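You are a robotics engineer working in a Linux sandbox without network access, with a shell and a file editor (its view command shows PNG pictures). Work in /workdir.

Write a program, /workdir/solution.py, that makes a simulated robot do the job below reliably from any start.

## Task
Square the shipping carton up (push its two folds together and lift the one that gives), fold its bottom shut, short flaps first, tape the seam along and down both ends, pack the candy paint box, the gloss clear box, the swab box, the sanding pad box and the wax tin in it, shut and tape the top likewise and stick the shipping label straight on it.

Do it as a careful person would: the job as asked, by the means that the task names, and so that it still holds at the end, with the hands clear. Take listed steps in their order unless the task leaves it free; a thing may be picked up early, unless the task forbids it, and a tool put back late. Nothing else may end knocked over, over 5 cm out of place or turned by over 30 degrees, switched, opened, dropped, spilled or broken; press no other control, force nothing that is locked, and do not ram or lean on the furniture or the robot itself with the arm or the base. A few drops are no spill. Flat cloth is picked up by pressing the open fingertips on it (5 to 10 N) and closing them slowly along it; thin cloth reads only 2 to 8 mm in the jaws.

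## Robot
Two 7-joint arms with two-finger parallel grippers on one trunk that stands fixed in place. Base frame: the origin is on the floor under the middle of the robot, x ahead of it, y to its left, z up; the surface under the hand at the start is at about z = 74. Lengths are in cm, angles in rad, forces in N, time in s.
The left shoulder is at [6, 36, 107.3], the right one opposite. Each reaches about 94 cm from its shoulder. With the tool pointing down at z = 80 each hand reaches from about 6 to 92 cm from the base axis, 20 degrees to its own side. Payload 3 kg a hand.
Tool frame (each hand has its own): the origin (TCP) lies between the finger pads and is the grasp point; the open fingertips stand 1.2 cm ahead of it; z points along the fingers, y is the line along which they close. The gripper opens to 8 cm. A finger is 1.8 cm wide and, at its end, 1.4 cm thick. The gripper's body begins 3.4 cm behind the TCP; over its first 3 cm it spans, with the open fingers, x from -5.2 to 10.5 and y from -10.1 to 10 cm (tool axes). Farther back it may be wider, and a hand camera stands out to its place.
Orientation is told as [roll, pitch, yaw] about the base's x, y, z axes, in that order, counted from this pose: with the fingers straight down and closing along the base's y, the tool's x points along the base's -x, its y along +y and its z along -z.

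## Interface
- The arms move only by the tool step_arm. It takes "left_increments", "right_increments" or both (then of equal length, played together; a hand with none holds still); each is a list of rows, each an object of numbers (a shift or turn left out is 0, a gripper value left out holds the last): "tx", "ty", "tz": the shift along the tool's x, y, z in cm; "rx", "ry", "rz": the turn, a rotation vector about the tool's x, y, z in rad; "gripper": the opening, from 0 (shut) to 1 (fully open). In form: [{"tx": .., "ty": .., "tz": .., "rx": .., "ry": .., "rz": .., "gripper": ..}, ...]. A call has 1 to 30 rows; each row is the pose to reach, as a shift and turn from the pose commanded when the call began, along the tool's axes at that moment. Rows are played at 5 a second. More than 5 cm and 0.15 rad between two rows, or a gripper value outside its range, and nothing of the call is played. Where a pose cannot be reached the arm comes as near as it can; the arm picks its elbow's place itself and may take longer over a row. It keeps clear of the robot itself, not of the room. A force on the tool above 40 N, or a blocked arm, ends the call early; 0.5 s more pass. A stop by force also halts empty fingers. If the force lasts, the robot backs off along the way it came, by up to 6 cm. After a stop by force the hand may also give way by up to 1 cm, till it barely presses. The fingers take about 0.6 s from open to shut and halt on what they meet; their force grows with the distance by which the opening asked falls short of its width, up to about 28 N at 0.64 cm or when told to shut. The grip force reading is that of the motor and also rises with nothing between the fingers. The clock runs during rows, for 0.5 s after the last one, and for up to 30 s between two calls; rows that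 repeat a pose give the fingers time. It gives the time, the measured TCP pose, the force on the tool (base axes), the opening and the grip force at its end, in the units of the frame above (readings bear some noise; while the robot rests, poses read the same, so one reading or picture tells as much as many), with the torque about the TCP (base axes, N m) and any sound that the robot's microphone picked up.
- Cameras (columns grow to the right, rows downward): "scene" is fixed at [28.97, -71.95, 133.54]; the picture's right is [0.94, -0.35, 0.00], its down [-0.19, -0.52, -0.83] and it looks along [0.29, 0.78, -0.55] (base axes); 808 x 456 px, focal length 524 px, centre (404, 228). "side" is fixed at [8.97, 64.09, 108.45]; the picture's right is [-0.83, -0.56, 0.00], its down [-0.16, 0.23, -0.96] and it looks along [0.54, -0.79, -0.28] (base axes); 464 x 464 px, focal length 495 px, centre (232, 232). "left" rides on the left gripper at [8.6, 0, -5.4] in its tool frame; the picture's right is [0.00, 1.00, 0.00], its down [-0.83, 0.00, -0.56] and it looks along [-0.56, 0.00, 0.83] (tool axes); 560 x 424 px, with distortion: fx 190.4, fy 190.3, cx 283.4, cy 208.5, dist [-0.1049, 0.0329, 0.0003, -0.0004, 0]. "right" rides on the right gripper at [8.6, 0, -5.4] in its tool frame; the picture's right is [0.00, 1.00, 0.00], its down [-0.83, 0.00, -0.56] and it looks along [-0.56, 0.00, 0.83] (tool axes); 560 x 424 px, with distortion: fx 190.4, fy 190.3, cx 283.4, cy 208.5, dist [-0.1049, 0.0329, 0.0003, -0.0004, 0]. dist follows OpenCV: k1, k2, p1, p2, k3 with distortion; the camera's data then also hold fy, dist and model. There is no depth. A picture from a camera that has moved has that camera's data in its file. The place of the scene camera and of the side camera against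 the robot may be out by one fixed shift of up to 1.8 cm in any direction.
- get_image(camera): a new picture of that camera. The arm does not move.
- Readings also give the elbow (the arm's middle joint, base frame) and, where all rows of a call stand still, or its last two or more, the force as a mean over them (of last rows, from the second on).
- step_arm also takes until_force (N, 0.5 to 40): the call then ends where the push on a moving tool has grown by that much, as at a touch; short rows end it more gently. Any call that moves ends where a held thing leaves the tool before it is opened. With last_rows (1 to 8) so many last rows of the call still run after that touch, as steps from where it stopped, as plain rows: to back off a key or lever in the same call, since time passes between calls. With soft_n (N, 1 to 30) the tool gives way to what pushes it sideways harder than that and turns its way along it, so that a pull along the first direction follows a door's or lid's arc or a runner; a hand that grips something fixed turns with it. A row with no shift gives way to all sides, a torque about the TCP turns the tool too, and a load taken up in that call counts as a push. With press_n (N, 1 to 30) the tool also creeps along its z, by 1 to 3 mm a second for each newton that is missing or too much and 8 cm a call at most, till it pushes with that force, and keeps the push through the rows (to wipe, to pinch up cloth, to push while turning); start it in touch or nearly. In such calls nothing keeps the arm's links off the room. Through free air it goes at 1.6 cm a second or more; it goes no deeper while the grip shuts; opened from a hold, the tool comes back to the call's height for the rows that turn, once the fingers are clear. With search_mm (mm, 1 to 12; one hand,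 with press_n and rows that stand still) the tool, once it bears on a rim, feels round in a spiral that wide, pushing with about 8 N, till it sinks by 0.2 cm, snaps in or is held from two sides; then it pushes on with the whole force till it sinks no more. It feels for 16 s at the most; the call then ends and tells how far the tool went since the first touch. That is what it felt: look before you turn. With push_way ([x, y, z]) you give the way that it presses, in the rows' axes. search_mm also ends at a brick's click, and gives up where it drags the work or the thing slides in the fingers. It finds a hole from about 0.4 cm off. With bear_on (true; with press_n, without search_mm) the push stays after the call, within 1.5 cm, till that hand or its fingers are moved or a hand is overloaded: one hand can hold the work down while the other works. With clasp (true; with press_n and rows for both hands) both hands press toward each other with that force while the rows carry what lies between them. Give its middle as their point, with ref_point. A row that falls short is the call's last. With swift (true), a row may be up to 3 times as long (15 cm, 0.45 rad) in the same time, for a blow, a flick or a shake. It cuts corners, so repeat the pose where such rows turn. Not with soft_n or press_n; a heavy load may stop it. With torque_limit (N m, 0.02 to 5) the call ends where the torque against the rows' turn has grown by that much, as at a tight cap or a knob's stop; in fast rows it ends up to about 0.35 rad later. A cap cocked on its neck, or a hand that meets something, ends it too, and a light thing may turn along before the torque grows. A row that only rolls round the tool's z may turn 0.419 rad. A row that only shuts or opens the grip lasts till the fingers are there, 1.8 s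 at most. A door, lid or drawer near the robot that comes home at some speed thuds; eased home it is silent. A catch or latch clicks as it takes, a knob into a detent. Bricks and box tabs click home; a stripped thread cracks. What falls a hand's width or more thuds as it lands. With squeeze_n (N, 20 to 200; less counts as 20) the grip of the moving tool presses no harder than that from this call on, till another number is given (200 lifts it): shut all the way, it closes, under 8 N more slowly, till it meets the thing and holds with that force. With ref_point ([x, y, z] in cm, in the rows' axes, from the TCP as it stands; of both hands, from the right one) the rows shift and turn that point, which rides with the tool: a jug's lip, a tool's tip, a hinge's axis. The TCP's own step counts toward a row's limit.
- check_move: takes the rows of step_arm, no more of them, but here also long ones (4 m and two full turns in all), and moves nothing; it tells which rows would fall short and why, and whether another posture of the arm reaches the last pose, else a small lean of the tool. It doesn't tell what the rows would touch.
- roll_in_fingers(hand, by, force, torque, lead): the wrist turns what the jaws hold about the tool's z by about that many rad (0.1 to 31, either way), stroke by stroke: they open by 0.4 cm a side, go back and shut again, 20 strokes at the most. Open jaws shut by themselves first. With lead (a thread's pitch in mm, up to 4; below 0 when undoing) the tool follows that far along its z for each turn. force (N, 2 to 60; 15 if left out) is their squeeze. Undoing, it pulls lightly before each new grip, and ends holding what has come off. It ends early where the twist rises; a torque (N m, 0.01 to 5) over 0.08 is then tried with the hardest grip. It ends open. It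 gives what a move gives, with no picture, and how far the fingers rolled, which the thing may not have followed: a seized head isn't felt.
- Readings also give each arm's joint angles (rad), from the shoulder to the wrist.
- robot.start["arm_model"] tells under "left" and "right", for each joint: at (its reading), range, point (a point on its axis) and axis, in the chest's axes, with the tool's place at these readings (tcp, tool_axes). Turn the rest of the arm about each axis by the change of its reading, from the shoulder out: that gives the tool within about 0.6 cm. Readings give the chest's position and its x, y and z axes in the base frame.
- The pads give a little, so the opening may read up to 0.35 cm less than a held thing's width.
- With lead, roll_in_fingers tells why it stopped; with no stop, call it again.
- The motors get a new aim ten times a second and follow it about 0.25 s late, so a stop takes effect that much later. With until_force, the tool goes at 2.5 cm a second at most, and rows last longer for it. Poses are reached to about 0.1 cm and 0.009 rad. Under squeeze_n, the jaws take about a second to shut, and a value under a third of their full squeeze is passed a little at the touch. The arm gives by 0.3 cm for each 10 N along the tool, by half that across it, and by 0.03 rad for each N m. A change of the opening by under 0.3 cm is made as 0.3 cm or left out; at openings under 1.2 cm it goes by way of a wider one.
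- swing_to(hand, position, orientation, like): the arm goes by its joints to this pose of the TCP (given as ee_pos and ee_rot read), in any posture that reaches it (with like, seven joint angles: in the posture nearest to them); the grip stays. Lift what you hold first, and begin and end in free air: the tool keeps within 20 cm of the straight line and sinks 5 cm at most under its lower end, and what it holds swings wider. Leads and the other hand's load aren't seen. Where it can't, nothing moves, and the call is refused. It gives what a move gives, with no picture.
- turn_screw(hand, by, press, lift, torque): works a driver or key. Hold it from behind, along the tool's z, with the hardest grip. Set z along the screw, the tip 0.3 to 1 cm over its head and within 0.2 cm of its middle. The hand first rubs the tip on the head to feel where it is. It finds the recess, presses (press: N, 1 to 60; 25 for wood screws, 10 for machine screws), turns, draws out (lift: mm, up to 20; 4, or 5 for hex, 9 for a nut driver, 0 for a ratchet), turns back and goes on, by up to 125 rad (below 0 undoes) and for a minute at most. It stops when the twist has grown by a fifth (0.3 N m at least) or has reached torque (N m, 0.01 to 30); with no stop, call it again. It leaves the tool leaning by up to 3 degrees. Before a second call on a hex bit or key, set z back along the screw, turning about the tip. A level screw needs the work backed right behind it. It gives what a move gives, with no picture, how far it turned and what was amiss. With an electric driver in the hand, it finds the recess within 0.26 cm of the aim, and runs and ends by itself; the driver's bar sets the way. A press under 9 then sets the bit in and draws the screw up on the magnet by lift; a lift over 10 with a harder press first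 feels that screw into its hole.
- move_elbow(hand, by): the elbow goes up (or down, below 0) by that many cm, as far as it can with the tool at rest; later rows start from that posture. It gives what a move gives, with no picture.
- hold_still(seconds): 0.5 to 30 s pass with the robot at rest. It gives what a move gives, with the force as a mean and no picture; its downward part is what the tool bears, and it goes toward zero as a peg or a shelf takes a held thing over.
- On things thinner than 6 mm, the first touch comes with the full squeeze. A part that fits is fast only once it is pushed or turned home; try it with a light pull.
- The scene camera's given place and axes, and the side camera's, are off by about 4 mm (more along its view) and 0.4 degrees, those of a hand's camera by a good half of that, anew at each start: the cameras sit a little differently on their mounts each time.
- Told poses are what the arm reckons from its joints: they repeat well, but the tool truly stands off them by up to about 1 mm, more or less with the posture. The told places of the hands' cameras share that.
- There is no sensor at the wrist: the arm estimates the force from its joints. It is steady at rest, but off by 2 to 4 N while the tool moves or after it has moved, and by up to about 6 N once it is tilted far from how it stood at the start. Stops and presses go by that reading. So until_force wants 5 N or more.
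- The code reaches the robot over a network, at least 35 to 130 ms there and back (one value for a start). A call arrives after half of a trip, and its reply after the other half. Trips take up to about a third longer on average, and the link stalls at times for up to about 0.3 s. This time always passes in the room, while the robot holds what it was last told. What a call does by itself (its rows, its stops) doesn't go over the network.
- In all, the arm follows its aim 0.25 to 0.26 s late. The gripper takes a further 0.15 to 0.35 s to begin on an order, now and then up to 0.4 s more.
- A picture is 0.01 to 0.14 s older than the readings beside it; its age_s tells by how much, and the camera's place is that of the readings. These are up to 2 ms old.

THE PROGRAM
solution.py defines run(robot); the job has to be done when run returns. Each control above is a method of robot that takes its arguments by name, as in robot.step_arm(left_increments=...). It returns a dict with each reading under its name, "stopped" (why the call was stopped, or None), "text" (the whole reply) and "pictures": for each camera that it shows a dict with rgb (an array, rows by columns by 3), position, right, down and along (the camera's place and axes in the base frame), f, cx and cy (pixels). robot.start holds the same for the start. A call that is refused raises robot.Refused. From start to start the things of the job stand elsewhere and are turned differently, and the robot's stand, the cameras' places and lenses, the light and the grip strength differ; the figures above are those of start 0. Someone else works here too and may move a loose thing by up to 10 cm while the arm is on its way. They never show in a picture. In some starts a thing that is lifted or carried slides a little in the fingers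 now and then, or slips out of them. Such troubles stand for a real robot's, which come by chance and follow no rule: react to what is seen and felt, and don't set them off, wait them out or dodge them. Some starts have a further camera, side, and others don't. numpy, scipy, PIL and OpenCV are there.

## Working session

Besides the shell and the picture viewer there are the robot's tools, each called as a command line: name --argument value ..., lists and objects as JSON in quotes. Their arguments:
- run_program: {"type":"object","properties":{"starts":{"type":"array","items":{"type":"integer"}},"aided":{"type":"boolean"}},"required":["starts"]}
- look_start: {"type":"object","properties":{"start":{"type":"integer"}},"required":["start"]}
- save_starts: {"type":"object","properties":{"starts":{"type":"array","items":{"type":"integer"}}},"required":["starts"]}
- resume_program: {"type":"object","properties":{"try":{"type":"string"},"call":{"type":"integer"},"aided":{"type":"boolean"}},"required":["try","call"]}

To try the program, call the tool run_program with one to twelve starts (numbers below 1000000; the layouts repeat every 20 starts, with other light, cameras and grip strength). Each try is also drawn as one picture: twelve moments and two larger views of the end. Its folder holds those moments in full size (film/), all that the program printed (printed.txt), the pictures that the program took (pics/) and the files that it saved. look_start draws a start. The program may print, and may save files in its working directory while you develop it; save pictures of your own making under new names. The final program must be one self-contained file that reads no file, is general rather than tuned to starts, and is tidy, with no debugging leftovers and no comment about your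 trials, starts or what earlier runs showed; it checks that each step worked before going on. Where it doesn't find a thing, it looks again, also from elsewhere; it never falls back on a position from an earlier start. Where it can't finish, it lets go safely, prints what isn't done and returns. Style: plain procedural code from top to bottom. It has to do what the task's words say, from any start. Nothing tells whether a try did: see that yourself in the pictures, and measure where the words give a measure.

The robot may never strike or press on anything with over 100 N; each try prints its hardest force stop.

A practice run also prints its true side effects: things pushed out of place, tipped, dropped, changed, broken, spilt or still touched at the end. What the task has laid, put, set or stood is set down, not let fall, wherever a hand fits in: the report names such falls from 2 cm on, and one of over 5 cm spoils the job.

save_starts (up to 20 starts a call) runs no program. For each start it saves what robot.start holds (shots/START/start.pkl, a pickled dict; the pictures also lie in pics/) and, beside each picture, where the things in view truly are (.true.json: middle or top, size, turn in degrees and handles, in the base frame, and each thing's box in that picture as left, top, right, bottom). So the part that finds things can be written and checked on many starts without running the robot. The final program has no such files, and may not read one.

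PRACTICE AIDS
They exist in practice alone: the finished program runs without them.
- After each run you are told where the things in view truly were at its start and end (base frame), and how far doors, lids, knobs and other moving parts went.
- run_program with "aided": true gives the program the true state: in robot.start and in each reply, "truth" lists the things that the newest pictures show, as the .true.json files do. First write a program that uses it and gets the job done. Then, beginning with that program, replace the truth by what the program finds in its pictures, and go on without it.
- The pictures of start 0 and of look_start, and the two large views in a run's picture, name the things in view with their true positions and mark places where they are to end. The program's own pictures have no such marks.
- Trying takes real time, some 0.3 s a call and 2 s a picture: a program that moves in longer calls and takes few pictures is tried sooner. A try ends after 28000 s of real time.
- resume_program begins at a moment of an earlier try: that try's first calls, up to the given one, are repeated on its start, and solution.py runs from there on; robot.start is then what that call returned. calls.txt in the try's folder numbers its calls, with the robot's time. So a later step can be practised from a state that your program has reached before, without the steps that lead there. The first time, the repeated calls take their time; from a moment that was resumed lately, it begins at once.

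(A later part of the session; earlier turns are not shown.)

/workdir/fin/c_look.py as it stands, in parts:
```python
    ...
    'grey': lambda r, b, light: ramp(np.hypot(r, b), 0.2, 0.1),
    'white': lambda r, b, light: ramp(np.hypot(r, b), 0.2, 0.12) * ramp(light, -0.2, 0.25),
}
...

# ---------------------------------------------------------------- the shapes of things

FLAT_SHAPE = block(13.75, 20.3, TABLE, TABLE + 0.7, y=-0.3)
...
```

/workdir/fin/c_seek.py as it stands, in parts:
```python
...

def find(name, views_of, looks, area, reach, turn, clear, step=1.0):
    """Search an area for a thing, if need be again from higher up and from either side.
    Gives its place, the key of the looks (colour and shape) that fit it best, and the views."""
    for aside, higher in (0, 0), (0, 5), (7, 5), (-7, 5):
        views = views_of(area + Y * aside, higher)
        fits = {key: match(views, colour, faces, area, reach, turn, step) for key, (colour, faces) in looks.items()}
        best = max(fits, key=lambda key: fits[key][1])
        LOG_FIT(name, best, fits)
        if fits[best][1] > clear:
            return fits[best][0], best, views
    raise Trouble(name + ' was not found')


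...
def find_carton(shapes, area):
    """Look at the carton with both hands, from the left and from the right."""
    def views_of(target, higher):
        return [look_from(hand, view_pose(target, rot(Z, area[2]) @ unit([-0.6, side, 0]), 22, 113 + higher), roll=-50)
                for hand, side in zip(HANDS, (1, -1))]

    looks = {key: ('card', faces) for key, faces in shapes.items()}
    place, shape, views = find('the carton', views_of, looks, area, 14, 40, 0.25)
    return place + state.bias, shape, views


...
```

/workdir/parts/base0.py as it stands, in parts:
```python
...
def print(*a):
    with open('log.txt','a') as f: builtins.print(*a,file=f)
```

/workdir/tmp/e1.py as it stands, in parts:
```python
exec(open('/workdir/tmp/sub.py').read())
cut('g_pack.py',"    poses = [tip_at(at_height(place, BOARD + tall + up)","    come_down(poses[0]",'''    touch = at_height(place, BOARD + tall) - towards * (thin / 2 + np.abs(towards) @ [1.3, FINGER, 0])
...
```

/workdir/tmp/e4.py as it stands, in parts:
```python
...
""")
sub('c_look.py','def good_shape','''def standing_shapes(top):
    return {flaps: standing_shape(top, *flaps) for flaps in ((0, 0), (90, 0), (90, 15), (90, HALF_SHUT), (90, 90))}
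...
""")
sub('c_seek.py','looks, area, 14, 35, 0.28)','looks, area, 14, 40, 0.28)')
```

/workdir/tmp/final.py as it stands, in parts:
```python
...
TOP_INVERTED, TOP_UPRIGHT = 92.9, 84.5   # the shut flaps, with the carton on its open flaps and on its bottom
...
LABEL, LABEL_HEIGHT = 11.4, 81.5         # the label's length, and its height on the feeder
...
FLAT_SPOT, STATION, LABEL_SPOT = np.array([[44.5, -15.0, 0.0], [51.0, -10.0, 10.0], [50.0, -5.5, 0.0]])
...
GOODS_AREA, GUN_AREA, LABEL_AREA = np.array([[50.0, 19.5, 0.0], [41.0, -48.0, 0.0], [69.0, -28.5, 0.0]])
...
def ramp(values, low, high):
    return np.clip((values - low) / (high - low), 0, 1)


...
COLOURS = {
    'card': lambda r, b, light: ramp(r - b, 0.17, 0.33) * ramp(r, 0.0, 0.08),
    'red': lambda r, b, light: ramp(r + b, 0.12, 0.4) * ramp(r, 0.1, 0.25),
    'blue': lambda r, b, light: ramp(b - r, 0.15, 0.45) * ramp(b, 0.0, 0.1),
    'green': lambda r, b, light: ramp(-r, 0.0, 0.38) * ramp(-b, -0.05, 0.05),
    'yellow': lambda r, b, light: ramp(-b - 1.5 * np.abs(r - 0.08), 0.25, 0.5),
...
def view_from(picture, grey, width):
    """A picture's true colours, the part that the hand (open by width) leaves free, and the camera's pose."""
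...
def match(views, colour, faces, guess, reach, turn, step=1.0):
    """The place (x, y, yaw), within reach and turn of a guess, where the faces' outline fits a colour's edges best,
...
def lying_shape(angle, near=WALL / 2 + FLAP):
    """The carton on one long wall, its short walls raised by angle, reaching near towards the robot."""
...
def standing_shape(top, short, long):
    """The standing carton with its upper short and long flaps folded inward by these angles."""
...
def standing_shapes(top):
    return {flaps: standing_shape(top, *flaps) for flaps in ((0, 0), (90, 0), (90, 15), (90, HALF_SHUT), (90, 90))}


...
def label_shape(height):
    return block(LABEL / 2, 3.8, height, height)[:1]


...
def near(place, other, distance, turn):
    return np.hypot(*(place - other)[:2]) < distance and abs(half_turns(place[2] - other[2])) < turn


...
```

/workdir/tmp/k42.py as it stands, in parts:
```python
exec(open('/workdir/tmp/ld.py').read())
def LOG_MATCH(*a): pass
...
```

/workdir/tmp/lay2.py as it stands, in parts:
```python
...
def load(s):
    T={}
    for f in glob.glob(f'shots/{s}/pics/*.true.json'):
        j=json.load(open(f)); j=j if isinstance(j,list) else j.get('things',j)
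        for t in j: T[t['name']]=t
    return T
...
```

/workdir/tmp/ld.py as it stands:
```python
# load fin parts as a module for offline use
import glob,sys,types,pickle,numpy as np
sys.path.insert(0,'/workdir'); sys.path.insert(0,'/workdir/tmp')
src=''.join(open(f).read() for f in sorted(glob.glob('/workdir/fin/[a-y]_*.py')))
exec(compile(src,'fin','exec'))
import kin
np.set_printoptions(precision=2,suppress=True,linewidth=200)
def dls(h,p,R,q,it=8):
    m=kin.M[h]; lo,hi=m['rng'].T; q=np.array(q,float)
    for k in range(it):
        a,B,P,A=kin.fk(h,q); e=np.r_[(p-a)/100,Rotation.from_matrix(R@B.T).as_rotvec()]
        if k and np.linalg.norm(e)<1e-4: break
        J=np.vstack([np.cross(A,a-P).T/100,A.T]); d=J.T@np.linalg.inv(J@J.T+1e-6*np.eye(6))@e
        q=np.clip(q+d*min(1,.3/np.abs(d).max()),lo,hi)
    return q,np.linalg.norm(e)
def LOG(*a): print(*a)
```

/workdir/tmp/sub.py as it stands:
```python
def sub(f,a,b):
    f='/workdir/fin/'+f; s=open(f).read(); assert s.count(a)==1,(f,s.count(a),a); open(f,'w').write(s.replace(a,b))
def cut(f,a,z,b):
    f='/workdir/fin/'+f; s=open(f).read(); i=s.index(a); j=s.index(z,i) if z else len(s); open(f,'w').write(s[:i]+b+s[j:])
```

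```bash
cd /workdir && cat runs/097_start30/log.txt | cut -c1-170 | head -22; W=170 ./sum.py 9 | sed -n '/091_start32/,/092_start/p' | cut -c1-200; grep -n -A8 "pack the candy" runs/091_start29/log.txt | cut -c1-200 | head -50
```

```text
## square the carton up 147.9 call  
 v2 the carton 30 [44.2,-25.2,-0.6] q .26 .29 .37 .28 .27 .25 .23 .26 .26 err [-0.2,-0.1,-0.6] [27.6] bB=0 bT=0 lB=0 lT=0 rB=-0
!! stopped in row 5 (right hand): the force on the tool changed by as much as was asked; the commanded pose now lies on the row's line, as far along as the tool got []
 v4 the carton 0 [44.1,-20.2,3.0] q .36 .23 .26 .23 .22 .18 .17 .14 .17 err [-0.1,-0.3,0.0] [8.7] bB=-1 bT=-1 fB=1 lB=-1 rB=1
 v6 the carton 0 [44.6,-15.2,0.7] q .45 .25 .29 .24 .27 .23 .24 .20 .28 err [-0.2,-0.3,-0.3] [2.0] bB=-0 fB=1 lB=-1 lT=-0 rB=1
pinch 27.25 1.08 L[0.0,28.3,5.2] R[-0.7,-27.2,2.3]
 v8 the carton 30 [44.6,-25.4,-0.4] q .27 .31 .36 .29 .28 .27 .25 .26 .23 err [-0.1,-0.1,-0.4] [26.7] bB=-0 bT=-1 lB=-1 lT=-0 rB=1
!! stopped in row 5 (right hand): the force on the tool changed by as much as was asked; the commanded pose now lies on the row's line, as far along as the tool got []
 v10 the carton 0 [44.1,-20.5,2.4] q .35 .23 .26 .23 .22 .18 .18 .15 .19 err [-0.3,-0.2,-0.6] [10.2] bB=-1 bT=-1 fB=1 lB=-1 rB=1
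 v12 the carton 0 [44.6,-15.2,0.7] q .45 .25 .29 .25 .27 .24 .25 .21 .28 err [-0.1,-0.3,0.7] [2.0] bB=-1 fB=1 lB=-1 lT=-0 rB=1
pinch 26.85 1.01 L[-0.4,27.5,5.0] R[-1.1,-25.6,2.2]
 v14 the carton 40 [44.6,-24.1,-0.7] q .21 .23 .27 .41 .32 .25 .29 .27 .25 err [-0.2,1.1,-0.7] [40.3] bB=-0 bT=-1 lB=-1 lT=-0 rB=1
 v16 the carton 90 [44.8,-17.2,-1.8] q .15 .15 .15 .15 .16 .18 .24 .30 .35 err [-0.0,-0.5,-1.8] [89.8] bB=-0 bT=-1 lB=-1 lT=-0 rB=1
## stand it on its top flaps 546.2 call  
 v18 the carton lying [44.8,-17.2,-1.9] q .35 .33 err [-0.0,-0.5,-1.9] [89.8] bB=-0 bT=-1 lB=-1 lT=-0 rB=1
clasp 11.75 11.92
down L[-1.2,10.2,-0.5] R[4.5,-10.9,13.7]
 v20 the carton (0, 0) [50.9,-10.5,10.6] q .44 .40 .28 .25 .29 .23 err [-0.2,-0.5,0.4] [87.6] bB=-0 fB=1 lB=-1 lT=-0 rB=1
bias [0.05, 0.43, -0.47]
 v22 the carton standing [50.9,-10.5,10.6] q .23 .44 err [-0.2,-0.5,0.4] [87.6] bB=-0 fB=1 lB=-1 lT=-0 rB=1
## end 610.9
== 091_start32
[fold bottom shut 223.8] hover [0.06,-0.06,-0.24] 0.31
[pack candy paint box 609.8] !! stopped in row 11 (left hand): touch
[pack gloss clear box 666.3] !! stopped in row 12 (left hand): touch
[stick label on 1161.0] label end [-3.9,-2.5,0.0] yaw -0.2 tilt 0 z [84.5,84.5]
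  ## end 1318.8
  > The carton is packed, taped and labelled.
== 091_start34
[tape bottom 357.8] hub [-2.66,-1.81] 0.17 1.44 [-2.5,-3.7,-10.1]
  !! stopped in row 1 (right hand): the held thing left the tool
  !! stopped in row 13 (right hand): touch
  !! stopped in row 13 (right hand): touch
  !! stopped in row 12 (right hand): touch
  !! stopped in row 2 (right hand): touch
  !! stopped in row 3 (right hand): touch
  !! stopped in row 25 (right hand): touch
  !! stopped in row 13 (right hand): touch
  v54 the tape gun ('hub down',-120) [51.2,-47.7,18.0] q .19 .20 .09 .65 .14 .29 .17 .15 .19 err [0.2,0.1,-60.0]
  !! stopped in row 13 (right hand): touch
  v56 the tape gun ('hub down',-120) [55.9,-50.6,-16.0] q .28 .17 .09 .65 .31 .21 .20 .13 .18 err [0.1,-0.0,-60.0]
  !! stopped in row 12 (right hand): touch
  !! stopped in row 13 (right hand): touch
  EXC swing < travel < run_tape < tape_seam  ended early: stopped (right hand): the held thing left the tool; the commanded pose is now the measured one')
  heard thud
[pack candy paint box 1141.8] !! stopped in row 5 (left hand): touch
  !! stopped in row 12 (left hand): the force on the tool passed its limit at 40 N (the readings are from after the stop)
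  !! stopped in row 14 (left hand): touch
  EXC follow < move < grip < pack changed by as much as was asked; the commanded pose now lies on the row's line,as far along as the tool got")
[pack sanding pad box 1378.5] !! stopped in row 1 (left hand): the held thing left the tool
  EXC follow < move < pack < attempt arly: stopped in row 1 (left hand): the held thing left the tool; the commanded pose is now the measured one')
[stick label on 1837.6] label end [-4.0,-2.3,0.0] yaw -0.2 tilt 0 z [84.5,84.5]
  ## end 2002.4
  > The carton is packed, taped and labelled.
== 092_start30
58:## pack the candy paint box 603.2 call  
59- v46 the carton (0, 0) [51.1,-9.9,9.2] q .40 .36 .24 .25 .28 err [-0.0,-0.1,-0.3] [88.1] bT=1 fT=1 lT=0 rB=90 rT=-0
60- v47 dy paint box good [38.7,24.3,2.2] q .79 err [0.1,-0.2,0.2]
61- v48 dy paint box near [37.9,20.3,0.3] q .93 err [0.2,-0.1,-0.7]
62- v49 dy paint box near [37.9,20.3,0.3] q .92 err [0.2,-0.1,-0.7]
63-!! stopped in row 4 (left hand): the force on the tool changed by as much as was asked; the commanded pose now lies on the row's line, as far along as the tool got []
64- v50 dy paint box 3.8 [38.0,20.3,0.3] q .71 .49 err [0.3,-0.1,-0.7]
65- v52 dy paint box 3.8 [37.7,20.3,0.3] q .75 .37 err [0.0,-0.1,-0.7]
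66-room [37.73, 20.28, 0.32] 0.0 0.0 [43.0, 23.5, 0.32]
--
72:## pack the candy paint box 687.0 call  
73- v55 the carton (0, 0) [51.1,-9.9,9.2] q .41 .37 .24 .26 .29 err [0.0,-0.1,-0.3] [88.1] bT=1 fT=1 lB=90 lT=0 rT=-0
74- v56 dy paint box good [43.1,23.4,-0.3] q .71 err [0.1,-0.1,-0.3]
75- v57 dy paint box near [43.1,23.4,0.3] q .91 err [0.1,-0.1,0.3]
76-hold 3.9
77- hover [0.38, 0.19, -0.47] 0.68
78-hold 3.9
79-set [-0.18, 0.05, -0.03] L[-1.3,0.3,0.0] R[0.2,-0.5,1.4]
80- v60 dy paint box packed [53.6,-7.3,8.7] q .67 err [0.3,-0.4,-1.3]
```

```bash
cd /workdir && cat pk.py; ./pk.py 0 0 560 424 1 097_start30:17 097_start30:18 097_start30:7 097_start30:8; grep -h "carton lying" runs/0{88,91}*/log.txt | cut -c1-90
```

```text
#!/usr/bin/env python3
# pk.py x0 y0 x1 y1 zoom run:n ...
import pickle,glob,cv2,sys,numpy as np
x0,y0,x1,y1=map(int,sys.argv[1:5]); z=float(sys.argv[5]); ims=[]
for a in sys.argv[6:]:
    r,n=a.split(':'); f=glob.glob(f'/workdir/runs/{r}*/v{int(n):03d}_*.pkl')[0]
    i=cv2.resize(pickle.load(open(f,'rb'))['pic']['rgb'][y0:y1,x0:x1],None,fx=z,fy=z,interpolation=cv2.INTER_CUBIC).copy()
    cv2.putText(i,a,(4,14),0,.5,(255,255,0),1); ims.append(i)
per=max(1,1400//ims[0].shape[1])
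while len(ims)%per and len(ims)>per: ims.append(0*ims[0])
cv2.imwrite('/workdir/tmp/o.png',np.vstack([np.hstack(ims[k:k+per]) for k in range(0,len(ims),per)])[:,:,::-1])
 v10 the carton lying [44.8,-17.6,-0.5] q .46 .36 err [-0.2,-0.3,-0.5] [90.2] bB=0 bT=0 lB
 v10 the carton lying [44.6,-19.1,-0.9] q .48 .33 err [0.1,-0.4,-0.6] [89.9] bB=0 bT=0 lB=
 v10 the carton lying [44.6,-18.3,-0.3] q .43 .34 err [0.0,-0.0,-0.3] [90.0] bB=0 bT=0 lB=
 v10 the carton lying [44.7,-18.8,-0.8] q .34 .28 err [0.4,-0.4,-0.5] [90.2] bB=0 bT=0 lB=
 v10 the carton lying [44.9,-18.1,-0.7] q .44 .33 err [0.3,-0.3,-0.4] [90.2] bB=0 bT=0 lB=
 v10 the carton lying [44.9,-18.4,-0.8] q .44 .34 err [-0.0,-0.2,-0.5] [89.7] bB=0 bT=0 lB
 v10 the carton lying [45.1,-18.9,-0.5] q .44 .35 err [0.2,0.1,-0.3] [90.1] bB=0 bT=0 lB=0
 v10 the carton lying [44.8,-18.6,-0.3] q .48 .29 err [0.1,-0.3,-0.3] [90.1] bB=0 bT=0 lB=
 v42 the carton lying [45.0,-11.0,-0.2] q .31 .47 err [0.2,-0.0,0.0] [88.7] bB=90 bT=1 lB=
 v10 the carton lying [44.7,-18.2,-0.7] q .34 .30 err [0.4,-0.4,-0.7] [89.6] bB=0 bT=0 lB=
 v10 the carton lying [44.7,-18.1,-0.8] q .42 .33 err [0.1,-0.3,-0.8] [90.2] bB=0 bT=0 lB=
 v10 the carton lying [44.5,-16.9,-0.2] q .50 .33 err [-0.1,0.3,0.0] [90.0] bB=0 bT=0 lB=0
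 v10 the carton lying [44.9,-17.0,0.0] q .46 .33 err [-0.0,0.1,0.2] [90.1] bB=0 bT=0 lB=0 
 v10 the carton lying [45.0,-18.1,-0.6] q .47 .34 err [0.0,0.0,-0.3] [90.1] bB=0 bT=0 lB=0
```

View /workdir/tmp/o.png

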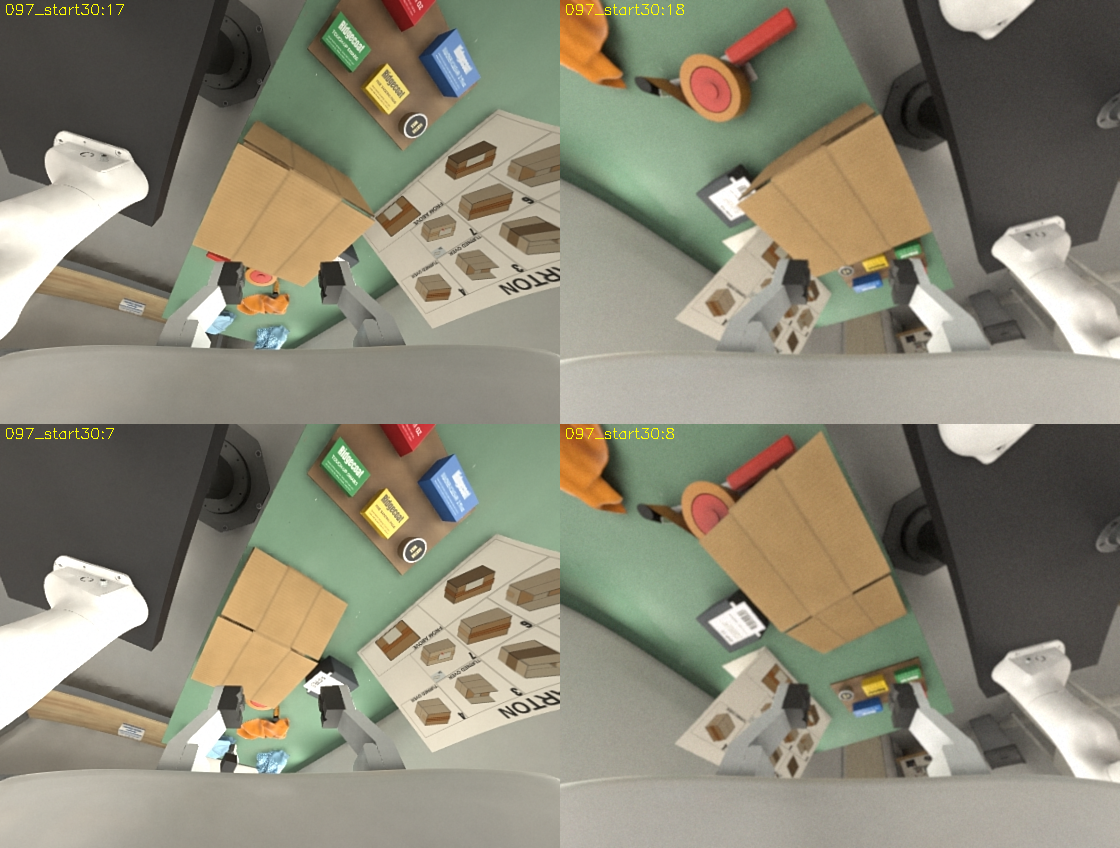

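```bash
cd /workdir && cat > tmp/k43.py <<'E'
exec(open('/workdir/tmp/ld.py').read())
import re
def LOG_MATCH(*a): pass
def LOG(*a): pass
def VF(f):
    d=pickle.load(open(f,'rb')); v=view_from(d['pic'],d['grey'],d['width']); v.truth={t['name']:t for t in d['truth'] or []}; return v
def true_place(T):
    W={n.split()[2]:np.array(t['centre']) for n,t in T.items() if n.endswith('wall')}
    if 'left' in W and 'right' in W:
        d=W['left']-W['right']; d*=np.sign(d[1]); return np.r_[((W['left']+W['right'])/2)[:2],np.degrees(np.arctan2(-d[0],d[1]))]
def both(vs,shapes,area):
    out={}
    for k,s in shapes.items():
        p,q=match(vs,'card',s,area,14,40)
        f=[match([v],'card',s,p,1,3,0.5) for v in vs]
        out[k]=(p,q,np.mean([a for a,b in f],axis=0),np.mean([b for a,b in f]),f[0][0]-f[1][0])
    return out
for d in sys.argv[1:]:
    d=glob.glob('/workdir/runs/'+d)[0]
    for tag,shapes,area,idx in (('standiton',{'lying':lying_shape(90),'standing':standing_shape(TOP_INVERTED,0,0)},FLAT_SPOT,0),('foldbotto',standing_shapes(TOP_INVERTED),STATION,0),('foldtopsh',standing_shapes(TOP_UPRIGHT),STATION,0),('tapetop',standing_shapes(TOP_UPRIGHT),STATION,0)):
        fs=sorted(glob.glob(d+f'/v*_{tag}*'))
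        if not fs: continue
        vs=[VF(f) for f in fs[:2]]
        t=true_place(vs[1].truth); t=np.zeros(3) if t is None else t
        o=both(vs,shapes,area)
        a=max(o,key=lambda k:o[k][1]); b=max(o,key=lambda k:o[k][3])
        S=lambda i:' '.join(f'{v[i]:.2f}'[1:] for v in o.values())
        R=lambda v:str(np.round(v,1).tolist()).replace(' ','')
        print(d[-11:],tag[:7],S(1),R(o[a][0]-t),'|',S(3),R(o[b][2]-t),'dis',R(o[b][4]))
E
(timeout 570 python3 tmp/k43.py 097_start30 091_start23 091_start29 091_start31 > tmp/a.txt &  timeout 570 python3 tmp/k43.py 091_start32 088_start21 088_start22 088_start28 > tmp/b.txt; wait); cat tmp/a.txt tmp/b.txt
```

```text
097_start30 standit .35 .33 [-0.0,-0.5,-1.9] | .46 .36 [-0.1,-0.4,-0.3] dis [0.4,-0.8,-1.3]
091_start23 standit .34 .30 [0.4,-0.4,-0.7] | .44 .35 [0.4,0.1,-0.9] dis [-0.4,-1.1,-0.6]
091_start23 foldbot .39 .36 .27 .24 .27 [0.3,0.1,-0.6] | .47 .43 .32 .32 .35 [0.4,-0.1,0.5] dis [-0.4,-1.0,1.4]
091_start23 foldtop .30 .29 .21 .21 .23 [0.2,0.3,-0.5] | .39 .38 .28 .30 .34 [0.2,0.1,0.4] dis [-0.5,-0.9,1.4]
091_start23 tapetop .16 .18 .19 .32 .32 [0.3,0.5,-0.8] | .23 .26 .26 .42 .44 [0.3,0.1,0.5] dis [-0.5,-1.0,1.3]
091_start29 standit .42 .33 [0.1,-0.3,-0.8] | .50 .37 [0.2,-0.2,-0.5] dis [-0.4,-0.6,-0.9]
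091_start29 foldbot .50 .44 .29 .28 .31 [0.2,-0.3,-0.9] | .54 .48 .32 .32 .36 [0.2,-0.4,-0.3] dis [-0.3,-0.4,0.2]
091_start29 foldtop .39 .37 .25 .26 .30 [0.0,-0.0,-0.0] | .42 .40 .27 .30 .33 [0.1,0.0,0.4] dis [-0.3,-0.5,0.1]
091_start29 tapetop .20 .22 .23 .41 .42 [0.1,-0.1,-0.1] | .23 .25 .26 .46 .47 [0.1,-0.0,0.2] dis [-0.3,-0.5,1.1]
091_start31 standit .50 .33 [-0.1,0.3,0.0] | .51 .36 [-0.1,0.3,0.1] dis [0.2,0.0,-0.4]
091_start31 foldbot .54 .47 .31 .31 .35 [-0.1,-0.0,0.1] | .54 .48 .31 .31 .35 [-0.1,-0.0,-0.1] dis [0.1,0.0,0.4]
091_start31 foldtop .46 .42 .28 .31 .35 [-0.3,0.3,0.4] | .46 .44 .29 .31 .35 [-0.3,0.3,0.2] dis [0.0,0.2,0.2]
091_start31 tapetop .25 .28 .30 .48 .49 [-0.3,0.3,0.2] | .25 .28 .30 .48 .50 [-0.2,0.3,0.1] dis [0.0,0.2,0.4]
091_start32 standit .46 .33 [-0.0,0.1,0.2] | .49 .36 [-0.0,0.2,0.2] dis [-0.3,-0.3,-0.8]
091_start32 foldbot .52 .46 .32 .31 .35 [-0.0,0.1,-0.3] | .54 .49 .34 .34 .38 [-0.1,0.1,0.2] dis [-0.2,-0.3,0.6]
091_start32 foldtop .44 .41 .26 .29 .32 [-0.1,0.3,0.2] | .45 .42 .28 .31 .34 [-0.1,0.3,0.4] dis [-0.2,-0.2,0.4]
091_start32 tapetop .22 .24 .26 .45 .47 [-0.1,0.2,0.3] | .24 .26 .28 .47 .49 [-0.1,0.3,0.4] dis [-0.2,-0.2,0.6]
088_start21 standit .48 .33 [0.1,-0.4,-0.6] | .48 .36 [0.2,-0.4,-0.5] dis [-0.2,-0.0,-0.6]
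088_start21 foldbot .43 .39 .27 .27 .30 [0.4,-1.3,0.1] | .44 .41 .29 .28 .32 [0.3,-1.4,0.4] dis [-0.1,-0.3,0.9]
088_start21 foldtop .39 .39 .28 .30 .34 [0.2,-0.4,0.1] | .41 .41 .29 .31 .35 [0.1,-0.4,0.5] dis [-0.3,0.1,1.2]
088_start21 tapetop .24 .26 .27 .40 .43 [0.1,-0.4,-0.0] | .25 .26 .28 .43 .45 [0.1,-0.4,0.1] dis [-0.3,0.0,1.5]
088_start22 standit .43 .34 [0.0,-0.0,-0.3] | .48 .37 [0.1,-0.0,-0.3] dis [0.0,-0.6,-0.7]
088_start22 foldbot .53 .47 .31 .29 .33 [-0.0,-0.2,-0.3] | .54 .48 .32 .32 .36 [-0.0,-0.2,-0.2] dis [0.0,-0.3,0.7]
088_start22 foldtop .42 .39 .28 .29 .33 [-0.2,0.0,0.3] | .43 .41 .29 .31 .35 [-0.2,0.0,0.1] dis [0.0,-0.3,1.3]
088_start22 tapetop .23 .26 .27 .44 .45 [-0.0,0.0,0.3] | .25 .27 .28 .46 .47 [-0.1,0.0,0.3] dis [0.0,-0.4,0.9]
088_start28 standit .48 .29 [0.1,-0.3,-0.3] | .52 .36 [0.1,-0.3,-0.4] dis [-0.5,0.2,-0.8]
088_start28 foldbot .43 .39 .27 .26 .29 [0.3,-1.2,-0.3] | .47 .44 .29 .28 .32 [0.3,-1.1,0.6] dis [-0.6,-0.0,-0.2]
088_start28 foldtop .37 .36 .24 .27 .30 [0.1,-0.1,0.1] | .44 .43 .29 .31 .35 [0.1,-0.1,0.3] dis [-0.6,0.2,0.5]
088_start28 tapetop .22 .24 .25 .42 .42 [0.1,-0.1,0.1] | .24 .27 .29 .48 .49 [0.1,-0.1,0.2] dis [-0.5,0.2,0.8]
```

```bash
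cd /workdir && python3 - <<'E'
exec(open('/workdir/tmp/sub.py').read())
sub('c_look.py','''# ---------------------------------------------------------------- the shapes of things
''','''def match_loosely(views, colour, faces, guess, reach, turn, step):
    """Match in the views of both cameras together and then in each alone, as the two never quite agree."""
    place = match(views, colour, faces, guess, reach, turn, step)[0]
    places, qualities = zip(*(match([view], colour, faces, place, 1, 3, 0.5) for view in views))
    return np.mean(places, axis=0), np.mean(qualities)


# ---------------------------------------------------------------- the shapes of things
''')
sub('c_seek.py','def find(name, views_of, looks, area, reach, turn, clear, step=1.0):','def find(name, views_of, looks, area, reach, turn, clear, step=1.0, fit=match):')
sub('c_seek.py','fits = {key: match(views, colour, faces, area, reach, turn, step) for','fits = {key: fit(views, colour, faces, area, reach, turn, step) for')
sub('c_seek.py',"find('the carton', views_of, looks, area, 14, 40, 0.25)","find('the carton', views_of, looks, area, 14, 40, 0.28, fit=match_loosely)")
E
sed -n '/stick the label/,$p' runs/091_start29/log.txt | cut -c1-150 | head -16; ./pk.py 130 60 430 360 1.5 091_start29:119 091_start29:120 091_start29:124 091_start31:110  091_start32:110 091_start32:111; grep -h "the label near" runs/0{88,91}*/log.txt | cut -c1-70
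```

```text
## stick the label on 1239.2 call  
 v114 the carton (90, 90) [51.2,-10.5,10.4] q .23 .29 .27 .38 .46 err [0.1,-0.2,0.7] [88.0] bB=90 bT=90 fT=90 lT=90 rT=91
clasp 11.85 10.82
down L[1.2,11.0,2.1] R[-3.5,-15.1,1.7]
 v116 the carton (90, 90) [50.1,-5.4,-1.2] q .20 .23 .24 .38 .44 .20 err [0.1,-0.1,0.2] [88.0] bT=90 fT=90 lT=90 rB=90 rT=91
bias [-0.07, -0.06, 1.1]
 v118 the carton (90, 90) [50.1,-5.4,-1.2] q .20 .23 .24 .38 .44 err [0.1,-0.1,0.2] [88.0] bT=90 fT=90 lT=90 rB=90 rT=91
 v119 the label label [69.9,-27.5,-13.6] q .59 err [0.1,-0.2,-0.6]
 v120 the label near [69.9,-27.2,-13.1] q .32 err [0.1,0.1,-0.1]
EXC close_in:raise Trouble(name + ' was lost from sight') < take_label:place = close_in('the label', 'right', lambda plac < stick_label:take_label() <
    1323.8 left [43.12, 5.99, 113.02] [0.39, -0.26, 0.27, 2.19, 0.07, 1.2, -0.41] w6.04 right [59.46, -24.98, 87.49] [-0.41, 0.32, 0.65, 2.4, -2.3, 0.
## stick the label on 1336.9 call  
 v122 the carton (90, 90) [50.0,-5.4,-1.2] q .19 .23 .24 .38 .44 err [0.0,-0.1,0.2] [88.0] bT=90 fT=90 lT=90 rB=90 rT=91
 v123 the label label [69.9,-27.5,-13.3] q .67 err [0.1,-0.2,-0.3]
 v124 the label near [69.9,-27.2,-13.1] q .43 err [0.1,0.1,-0.1]
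 match white [2.0, -2.4, -0.5] 0.28
 v111 the label near [67.9,-30.1,-4.7] q .75 err [-0.6,-0.2,0.3]
 v121 the label near [71.8,-27.4,-13.6] q .62 err [0.2,-0.4,0.4]
 v112 the label near [68.6,-30.0,6.3] q .62 err [-0.4,-0.3,0.3]
 v111 the label near [69.7,-28.5,-8.1] q .65 err [0.1,0.0,-0.1]
 v119 the label near [68.4,-28.3,-12.0] q .60 err [-0.4,-0.2,-0.0]
 v111 the label near [68.7,-29.7,14.6] q .81 err [0.1,-0.0,-0.4]
 v113 the label near [71.8,-27.7,11.8] q .58 err [0.2,0.1,-0.2]
 v112 the label near [68.3,-28.6,-6.0] q .72 err [0.4,0.5,1.0]
 v120 the label near [69.9,-27.2,-13.1] q .32 err [0.1,0.1,-0.1]
 v124 the label near [69.9,-27.2,-13.1] q .43 err [0.1,0.1,-0.1]
 v111 the label near [67.7,-27.8,-13.3] q .82 err [-0.6,0.1,0.7]
 v111 the label near [68.2,-28.5,7.8] q .79 err [-0.4,0.2,0.8]
 v159 the label near [68.5,-28.0,0.3] q .81 err [-0.5,-0.0,0.3]
```

View /workdir/tmp/o.png

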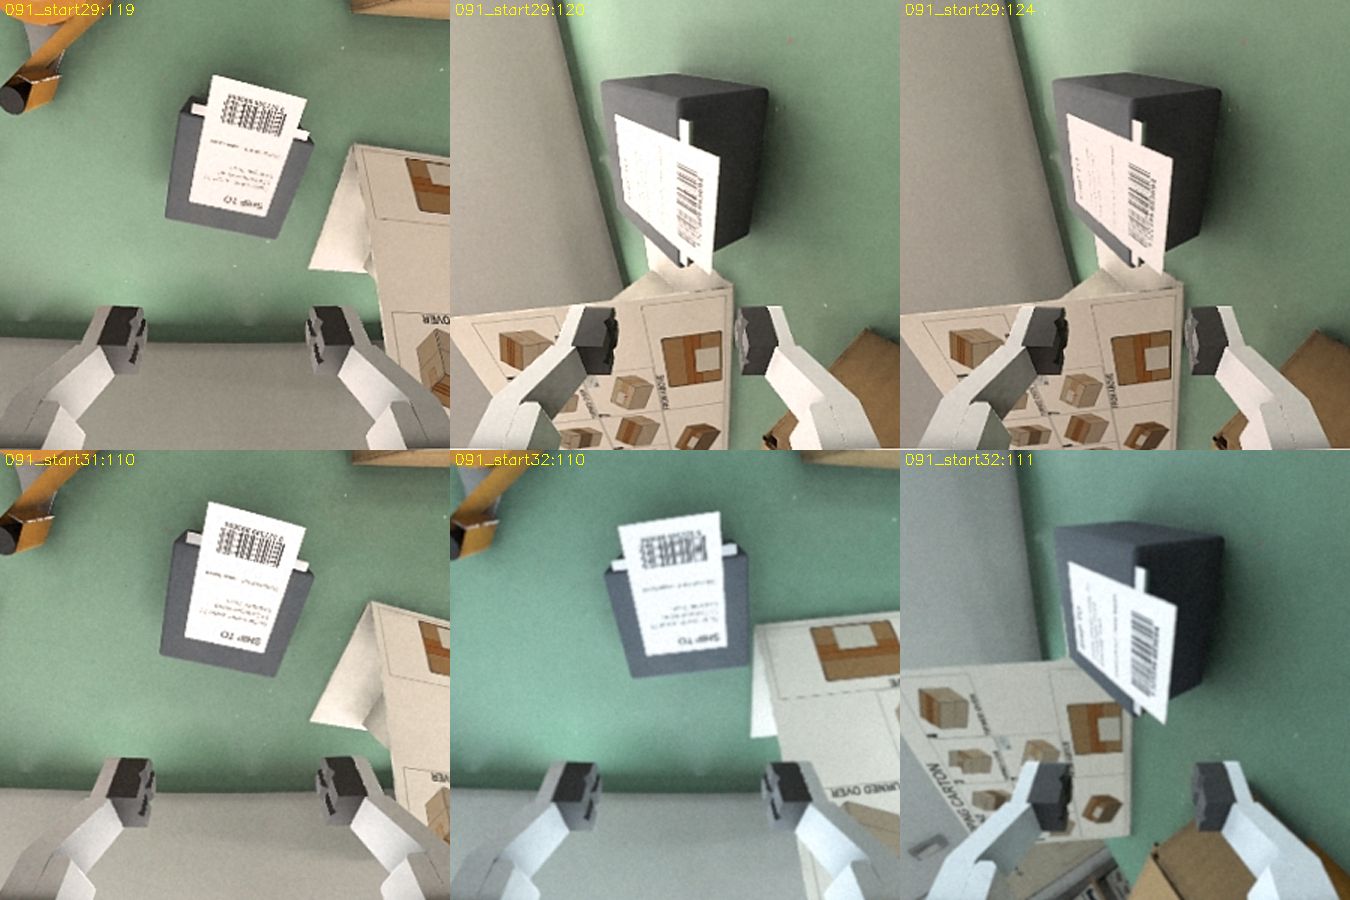

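```bash
cd /workdir && cat > tmp/k44.py <<'E'
exec(open('/workdir/tmp/ld.py').read())
import re
def LOG_MATCH(*a): pass
def LOG(*a): pass
def VF(f):
    d=pickle.load(open(f,'rb')); v=view_from(d['pic'],d['grey'],d['width']); v.truth={t['name']:t for t in d['truth'] or []}; v.tool=d['tool']; return v
W={'a':COLOURS['white'],
   'b':lambda r,b,light: ramp(np.hypot(r,b),0.3,0.2)*ramp(light,-0.2,0.25),
   'c':lambda r,b,light: ramp(np.hypot(r,b),0.28,0.18)*ramp(light,-0.05,0.35)}
COLOURS.update(W)
R=lambda v:str(np.round(v,1).tolist()).replace(' ','')
for d in sorted(glob.glob('/workdir/runs/08[5-8]*')+glob.glob('/workdir/runs/091*')):
    L=open(d+'/log.txt').read()
    m=re.findall(r' v(\d+) the label label (\S+)',L)
    if not m: continue
    n=int(m[0][0]); p=np.array(eval(m[0][1])); n2=int(re.findall(r' v(\d+) the label near',L)[-1])
    G=lambda k:VF(glob.glob(d+f'/v{k:03d}_*')[0])
    last=sorted(glob.glob(d+'/v*pkl'))[-2:]; pc=np.array(eval(re.findall(r' the carton \(90, 90\) (\S+)',L)[-1]))
    out=[]
    for w in W:
        sh=label_shape(LABEL_HEIGHT)
        a=match([G(n)],w,sh,LABEL_AREA,13,45); b=match([G(n+1)],w,sh,p,12,30); c=match([G(n2+1)],w,sh,p,2,15)
        e=match([VF(f) for f in last],w,label_shape(TOP_UPRIGHT),pc+Z*90,10,30)
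        bad='!' if not(near(a[0],p,.6,2) and near(b[0],p,1,3)) else ''
        out.append(f'{a[1]:.2f} {b[1]:.2f} gone {c[1]:.2f} end {e[1]:.2f}{bad}'.replace('0.','.'))
    print(d[-11:],' | '.join(out))
E
timeout 570 python3 tmp/k44.py; grep -h "in fingers" runs/0{85,86,87,88,91}*/log.txt | awk '{printf "%s ",$NF}'
```

```text
085_start13 .77 .67 gone .21 end .61 | .77 .66 gone .13 end .54 | .79 .79 gone .15 end .58
085_start24 .77 .78 gone .20 end .54 | .77 .78 gone .12 end .51 | .77 .81 gone .16 end .53
085_start33 .64 .80 gone .20 end .61 | .63 .80 gone .15 end .54 | .76 .79 gone .19 end .58
086_start13 .75 .65 gone .20 end .61 | .75 .65 gone .12 end .53 | .78 .78 gone .16 end .57
086_start24 .77 .74 gone .19 end .54 | .77 .74 gone .14 end .51 | .77 .81 gone .18 end .53
088_start20 .77 .75 gone .19 end .61 | .77 .75 gone .12 end .54 | .79 .82 gone .14 end .58
088_start21 .73 .62 gone .18 end .51 | .73 .62 gone .16 end .47 | .63 .59 gone .16 end .45
088_start22 .75 .62 gone .23 end .63 | .75 .60 gone .13 end .54 | .78 .77 gone .15 end .59
088_start25 .56 .65 gone .19 end .62 | .55 .63 gone .13 end .54 | .71 .75 gone .17 end .58
088_start26 .73 .60 gone .23 end .59 | .73 .59 gone .14 end .52 | .77 .75 gone .14 end .55
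088_start27 .77 .81 gone .20 end .59 | .76 .81 gone .18 end .53 | .76 .80 gone .19 end .53
088_start28 .66 .58 gone .19 end .53 | .66 .58 gone .19 end .49 | .71 .62 gone .19 end .51
091_start23 .78 .72 gone .20 end .50 | .78 .72 gone .13 end .46 | .79 .80 gone .15 end .48
091_start29 .59 .32 gone .28 end .57 | .57 .31 gone .16 end .52 | .73 .43 gone .14 end .55
091_start31 .78 .82 gone .18 end .58 | .78 .82 gone .13 end .54 | .80 .82 gone .16 end .50
091_start32 .68 .79 gone .19 end .59 | .68 .79 gone .17 end .47 | .75 .82 gone .19 end .53
091_start34 .73 .81 gone .19 end .62 | .73 .81 gone .15 end .54 | .78 .79 gone .19 end .59
0.6 0.62 0.62 0.6 0.62 0.65 0.64 0.63 0.62 0.63 0.61 0.64 0.63 0.63 0.57 0.59 0.61 
```

```bash
cd /workdir && python3 - <<'E'
s=open('tmp/k44.py').read()
a=s.index("W={'a'"); b=s.index("COLOURS.update")
s=s[:a]+"""W={'a':lambda r,b,light: ramp(np.hypot(r,b),0.25,0.15)*ramp(light-np.percentile(light,99.5),-0.6,-0.25),
   'b':lambda r,b,light: ramp(np.hypot(r,b),0.25,0.15)*ramp(light-np.percentile(light,99.5),-0.45,-0.15),
   'c':lambda r,b,light: ramp(np.hypot(r,b),0.25,0.15)*ramp(light-np.percentile(light,99.5),-0.8,-0.3)}
"""+s[b:]
s=s.replace("        bad=","""        tcp,tool=G(n2+1).tool; k=[f for f in sorted(glob.glob(d+'/v*pkl'))][-3]; vl=VF(k)
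        bad=""")
open('tmp/k44.py','w').write(s)
E
timeout 570 python3 tmp/k44.py
```

```text
085_start13 .79 .81 gone .17 end .60 | .79 .82 gone .19 end .61 | .77 .68 gone .17 end .59
085_start24 .78 .80 gone .16 end .53 | .77 .82 gone .19 end .53 | .76 .65 gone .18 end .53
085_start33 .77 .81 gone .19 end .59 | .77 .78 gone .19 end .61 | .67 .75 gone .19 end .59
086_start13 .79 .81 gone .17 end .59 | .79 .82 gone .19 end .60 | .77 .68 gone .17 end .58
086_start24 .78 .79 gone .17 end .53 | .77 .82 gone .19 end .53 | .75 .64 gone .17 end .53
088_start20 .78 .82 gone .16 end .59 | .80 .82 gone .18 end .60 | .74 .71 gone .16 end .58
088_start21 .64 .45 gone .15 end .49 | .72 .59 gone .18 end .50 | .48 .35 gone .19 end .49
088_start22 .78 .82 gone .17 end .61 | .78 .82 gone .19 end .63 | .76 .67 gone .18 end .61
088_start25 .73 .75 gone .18 end .60 | .76 .80 gone .19 end .62 | .58 .61 gone .16 end .58
088_start26 .79 .80 gone .17 end .57 | .79 .82 gone .19 end .59 | .75 .67 gone .18 end .56
088_start27 .77 .81 gone .20 end .56 | .74 .78 gone .19 end .58 | .74 .80 gone .16 end .56
088_start28 .70 .61 gone .19 end .51 | .74 .66 gone .19 end .52 | .64 .56 gone .19 end .50
091_start23 .79 .79 gone .17 end .50 | .79 .82 gone .18 end .50 | .77 .65 gone .18 end .49
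091_start29 .77 .63 gone .15 end .55 | .78 .74 gone .19 end .57 | .71 .47 gone .19 end .54
091_start31 .78 .82 gone .15 end .56 | .80 .83 gone .18 end .58 | .75 .69 gone .17 end .55
091_start32 .71 .81 gone .19 end .55 | .76 .83 gone .19 end .57 | .62 .75 gone .17 end .54
091_start34 .78 .82 gone .19 end .61 | .78 .80 gone .19 end .62 | .70 .77 gone .17 end .60
```

```bash
cd /workdir && python3 - <<'E'
exec(open('/workdir/tmp/sub.py').read())
sub('c_look.py',"""ramp(np.hypot(r, b), 0.2, 0.12) * ramp(light, -0.2, 0.25),""","""ramp(np.hypot(r, b), 0.25, 0.15) * ramp(np.percentile(light, 99.5) - light, 0.48, 0.17),""")
E
sed -n '/## tape the bottom/,/## turn/p' runs/091_start34/log.txt | grep -v "^ roll" | cut -c1-150 | sed 's/; the commanded.*//; s/the force on the tool changed by as much as was asked/touch/' | head -70; sed -n '/## pack the candy/,/## pack the gloss/p' runs/091_start34/log.txt | cut -c1-150| sed 's/; the commanded.*//; s/the force on the tool changed by as much as was asked/touch/' | head -20
```

```text
## tape the bottom 357.8 call  
 v28 the carton (90, 50) [51.5,-10.1,11.3] q .30 .33 .34 .45 .45 err [0.0,-0.0,0.4] [88.5] bB=48 fB=48 lB=92 lT=0 rB=90
 hover [-0.12, -0.06, -0.36] 0.59
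held L[0.0,0.0,14.6] R[-1.3,-0.1,0.0]
 v30 the tape gun ('hub up', 0) [41.6,-48.4,5.2] q .40 .72 .40 .14 .14 .14 .21 .26 .25 
 v31 the tape gun near [41.8,-48.6,5.6] q .89 err [0.4,-0.1,0.6]
hub [0.12, -0.09] 1.0 2.18 [-0.3, -0.0, -0.0]
hub [-2.66, -1.81] 0.17 1.44 [-2.5, -3.7, -10.1]
!! stopped in row 1 (right hand): the held thing left the tool
 v34 the tape gun ('hub down', 0) [39.9,-56.6,20.7] q .18 .18 .16 .38 .62 .25 .21 .16 .18 
 v35 the tape gun near [39.8,-56.6,21.0] q .65 err [-0.3,0.6,-1.0]
!! stopped in row 13 (right hand): touch
 v36 the tape gun ('hub down', -120) [47.7,-48.1,40.7] q .22 .11 .22 .68 .14 .30 .16 .18 .19 
 v37 the tape gun near [47.7,-48.4,-80.2] q .69 err [0.2,-0.2,-1.2]
!! stopped in row 13 (right hand): touch
 v38 the tape gun ('hub down', -120) [56.0,-50.6,-16.3] q .28 .16 .08 .64 .30 .22 .20 .15 .18 
 v39 the tape gun near [55.9,-50.8,-137.3] q .67 err [-0.0,-0.2,-1.3]
flip [0.7, -3.4, -11.1] 108 2.2
flip [8.0, -3.4, -4.2] 77 2.2
!! stopped in row 12 (right hand): touch
touch [56.04, -50.01, 102.01] L[-0.1,0.2,3.3] R[-0.7,-0.5,-4.4]
laid [38.63, -67.35, 77.45] L[-2.6,0.1,4.4] R[-2.9,0.2,1.3] 2.2
 v40 the tape gun ('hub up', 0) [42.4,-64.6,46.7] q .47 .70 .47 .20 .13 .18 .21 .31 .31 
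 v41 the tape gun near [42.1,-64.7,46.1] q .87 err [-0.0,0.3,0.1]
 v42 the tape gun ('hub up', 0) [41.1,-47.7,-0.5] q .40 .72 .40 .14 .15 .18 .21 .25 .25 
 v43 the tape gun near [41.2,-48.0,-0.3] q .88 err [0.3,-0.1,0.7]
hub [0.06, -0.06] 1.0 2.18 [-0.3, 0.0, 0.0]
hub [0.06, -0.03] 1.0 2.18 [-0.3, 0.1, 0.0]
 v46 the tape gun ('hub down', 0) [58.1,-29.4,-42.2] q .21 .21 .19 .17 .47 .28 .33 .33 .19 err [-0.1,0.1,-0.2]
 v47 the tape gun near [58.7,-28.9,-44.0] q .57 err [0.5,0.6,-2.0]
!! stopped in row 2 (right hand): touch
handle [58.81, -29.71, -41.72] 75.3 -3.0 0.44 [[[58.2, -29.5, 76.1]], -42.0, 176]
handle [58.93, -29.87, -41.72] 75.3 -3.0 0.52 [[[58.2, -29.5, 76.1]], -42.0, 176]
!! stopped in row 3 (right hand): touch
!! stopped in row 25 (right hand): touch
 v52 the tape gun ('hub down', 0) [49.2,-49.7,0.2] q .15 .22 .19 .30 .52 .31 .21 .19 .21 err [-0.2,0.3,0.2]
 v53 the tape gun near [49.3,-49.2,-1.6] q .65 err [-0.2,0.8,-1.6]
!! stopped in row 13 (right hand): touch
 v54 the tape gun ('hub down', -120) [51.2,-47.7,18.0] q .19 .20 .09 .65 .14 .29 .17 .15 .19 err [0.2,0.1,-60.0]
 v55 the tape gun near [51.1,-48.0,-102.6] q .68 err [0.1,-0.2,-0.6]
!! stopped in row 13 (right hand): touch
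 v56 the tape gun ('hub down', -120) [55.9,-50.6,-16.0] q .28 .17 .09 .65 .31 .21 .20 .13 .18 err [0.1,-0.0,-60.0]
 v57 the tape gun near [55.7,-50.8,-136.7] q .66 err [-0.1,-0.2,-0.7]
flip [1.0, -3.4, -11.0] 109 2.2
flip [8.2, -3.4, -3.9] 78 2.2
!! stopped in row 12 (right hand): touch
touch [56.07, -49.91, 102.17] L[-1.1,-0.2,-2.8] R[-2.4,-0.2,-2.7]
laid [38.55, -67.49, 77.44] L[-0.2,-0.6,-2.1] R[-2.0,-0.4,2.1] 2.2
 v58 the tape gun ('hub up', 0) [42.2,-64.6,47.3] q .46 .70 .47 .10 .12 .18 .21 .31 .31 err [0.2,0.3,1.3]
 v59 the tape gun near [41.9,-64.7,46.7] q .87 err [-0.1,0.2,0.7]
!! stopped in row 13 (right hand): touch
 v60 the tape gun ('hub up', 0) [41.8,-48.3,5.2] q .40 .72 .40 .14 .15 .13 .21 .26 .28 err [0.1,0.2,0.2]
EXC swing:raise Trouble('a swing ended early: ' + state.last < travel:swing(hand, arm_pose(hand, joints)[0], joints) < run_tape:travel('right', gun(-1
    871.9 left [48.01, 35.97, 106.0] [0.02, -0.38, -0.02, 2.5, -0.01, 1.02, 0.01] w5.6 right [52.58, -52.05, 105.98] [-0.04, -0.16, -0.28, 2.27, -0.06
## tape the bottom 884.5 call  thud
 v62 the carton (90, 90) [51.8,-7.8,13.0] q .31 .34 .34 .42 .44 err [-0.0,0.0,-0.3] [87.7] bB=53 fB=53 lB=91 lT=0 rB=89
 hover [-0.16, -0.06, 0.47] 0.52
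held L[-1.1,-2.3,14.6] R[-1.6,0.7,1.8]
 v64 the tape gun ('hub up', 0) [41.8,-48.3,5.2] q .40 .72 .40 .14 .14 .14 .21 .26 .28 
 v65 the tape gun near [41.9,-48.6,5.4] q .89 err [0.3,-0.1,0.4]
hub [0.03, -0.06] 1.0 2.18 [-0.3, 0.0, 0.1]
hub [0.09, -0.03] 1.0 2.18 [-0.3, 0.0, -0.0]
hub [0.06, 0.22] 0.98 2.18 [-0.3, 0.0, -0.0]
SNAP heard: snap ['roll_on((14.6, -4.6, -36), (14.6, -4.65, -36), *pressing(-al'] [0.6, 15.4, -4.8] L[-0.8,-1.7,16.7] R[-3.1,7.1,-2.8]
hub [0.38, 0.09] 0.82 2.18 [-0.2, -0.0, -0.0]
 v70 the tape gun ('hub up', 0) [42.0,-48.4,5.7] q .39 .72 .40 .13 .14 .17 .21 .26 .19 err [0.2,0.1,-0.3]
 v72 the carton (90, 90) [52.1,-8.2,14.1] q .31 .37 .36 .39 .47 err [0.0,-0.1,0.1] [87.7] bB=90 fB=90 lB=91 lT=0 rB=90
tape shows [0.09, 0.11, 0.14, 0.17, 0.2, 0.2, 0.19, 0.31, 0.09] [0.25, 0.3, 0.35, 0.41, 0.49, 0.6, 0.7, 0.71, 0.56]
## turn the carton over 1068.7 call  
## pack the candy paint box 1141.8 call  
 v80 the carton (0, 0) [50.9,-9.5,10.0] q .41 .37 .28 .29 .33 err [-0.1,0.3,0.3] [87.8] bT=1 fT=1 lT=0 rB=90 rT=0
 v81 dy paint box good [40.4,25.1,0.0] q .76 err [-0.2,0.1,0.0]
 v82 dy paint box near [41.5,20.9,1.9] q .87 err [-0.0,-0.0,0.9]
 v83 dy paint box near [41.4,20.9,1.3] q .84 err [-0.1,0.0,0.3]
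!! stopped in row 5 (left hand): touch
 v84 dy paint box 3.8 [41.4,20.9,1.3] q .65 .46 err [-0.1,0.0,0.3]
 v86 dy paint box 3.8 [41.5,20.9,1.3] q .74 .36 err [-0.0,0.0,0.3]
room [41.49, 20.94, 1.29] 3.23 0.7 [45.0, 23.5, 1.29]
!! stopped in row 12 (left hand): the force on the tool passed its limit at 40 N (the readings are from after the stop)
fetched [41.36, 20.98, 1.29] [44.47, 21.08, 76.46] 3.92
!! stopped in row 14 (left hand): touch
EXC follow:raise Trouble('a move ended early: ' + (stop or 'o < move:return follow([{hand: pose}], **options) < grip:move('left', taking(place), step=
    1219.0 left [48.19, 23.61, 76.45] [0.17, 0.4, 0.08, 2.55, -0.14, 0.19, 0.42] w6.42 right [46.19, -22.54, 112.94] [0.22, -0.42, 0.09, 2.35, 0.04, 1
## pack the candy paint box 1229.0 call  
 v89 the carton (0, 0) [50.9,-9.6,10.0] q .41 .37 .28 .29 .33 err [-0.1,0.2,0.3] [87.8] bT=1 fT=1 lT=0 rB=90 rT=0
 v90 dy paint box good [45.0,23.7,1.3] q .68 err [-0.2,0.2,-0.7]
 v91 dy paint box near [45.2,23.6,2.2] q .83 err [-0.0,0.1,0.2]
hold 3.91
 hover [0.0, 0.34, 0.12] 0.62
```

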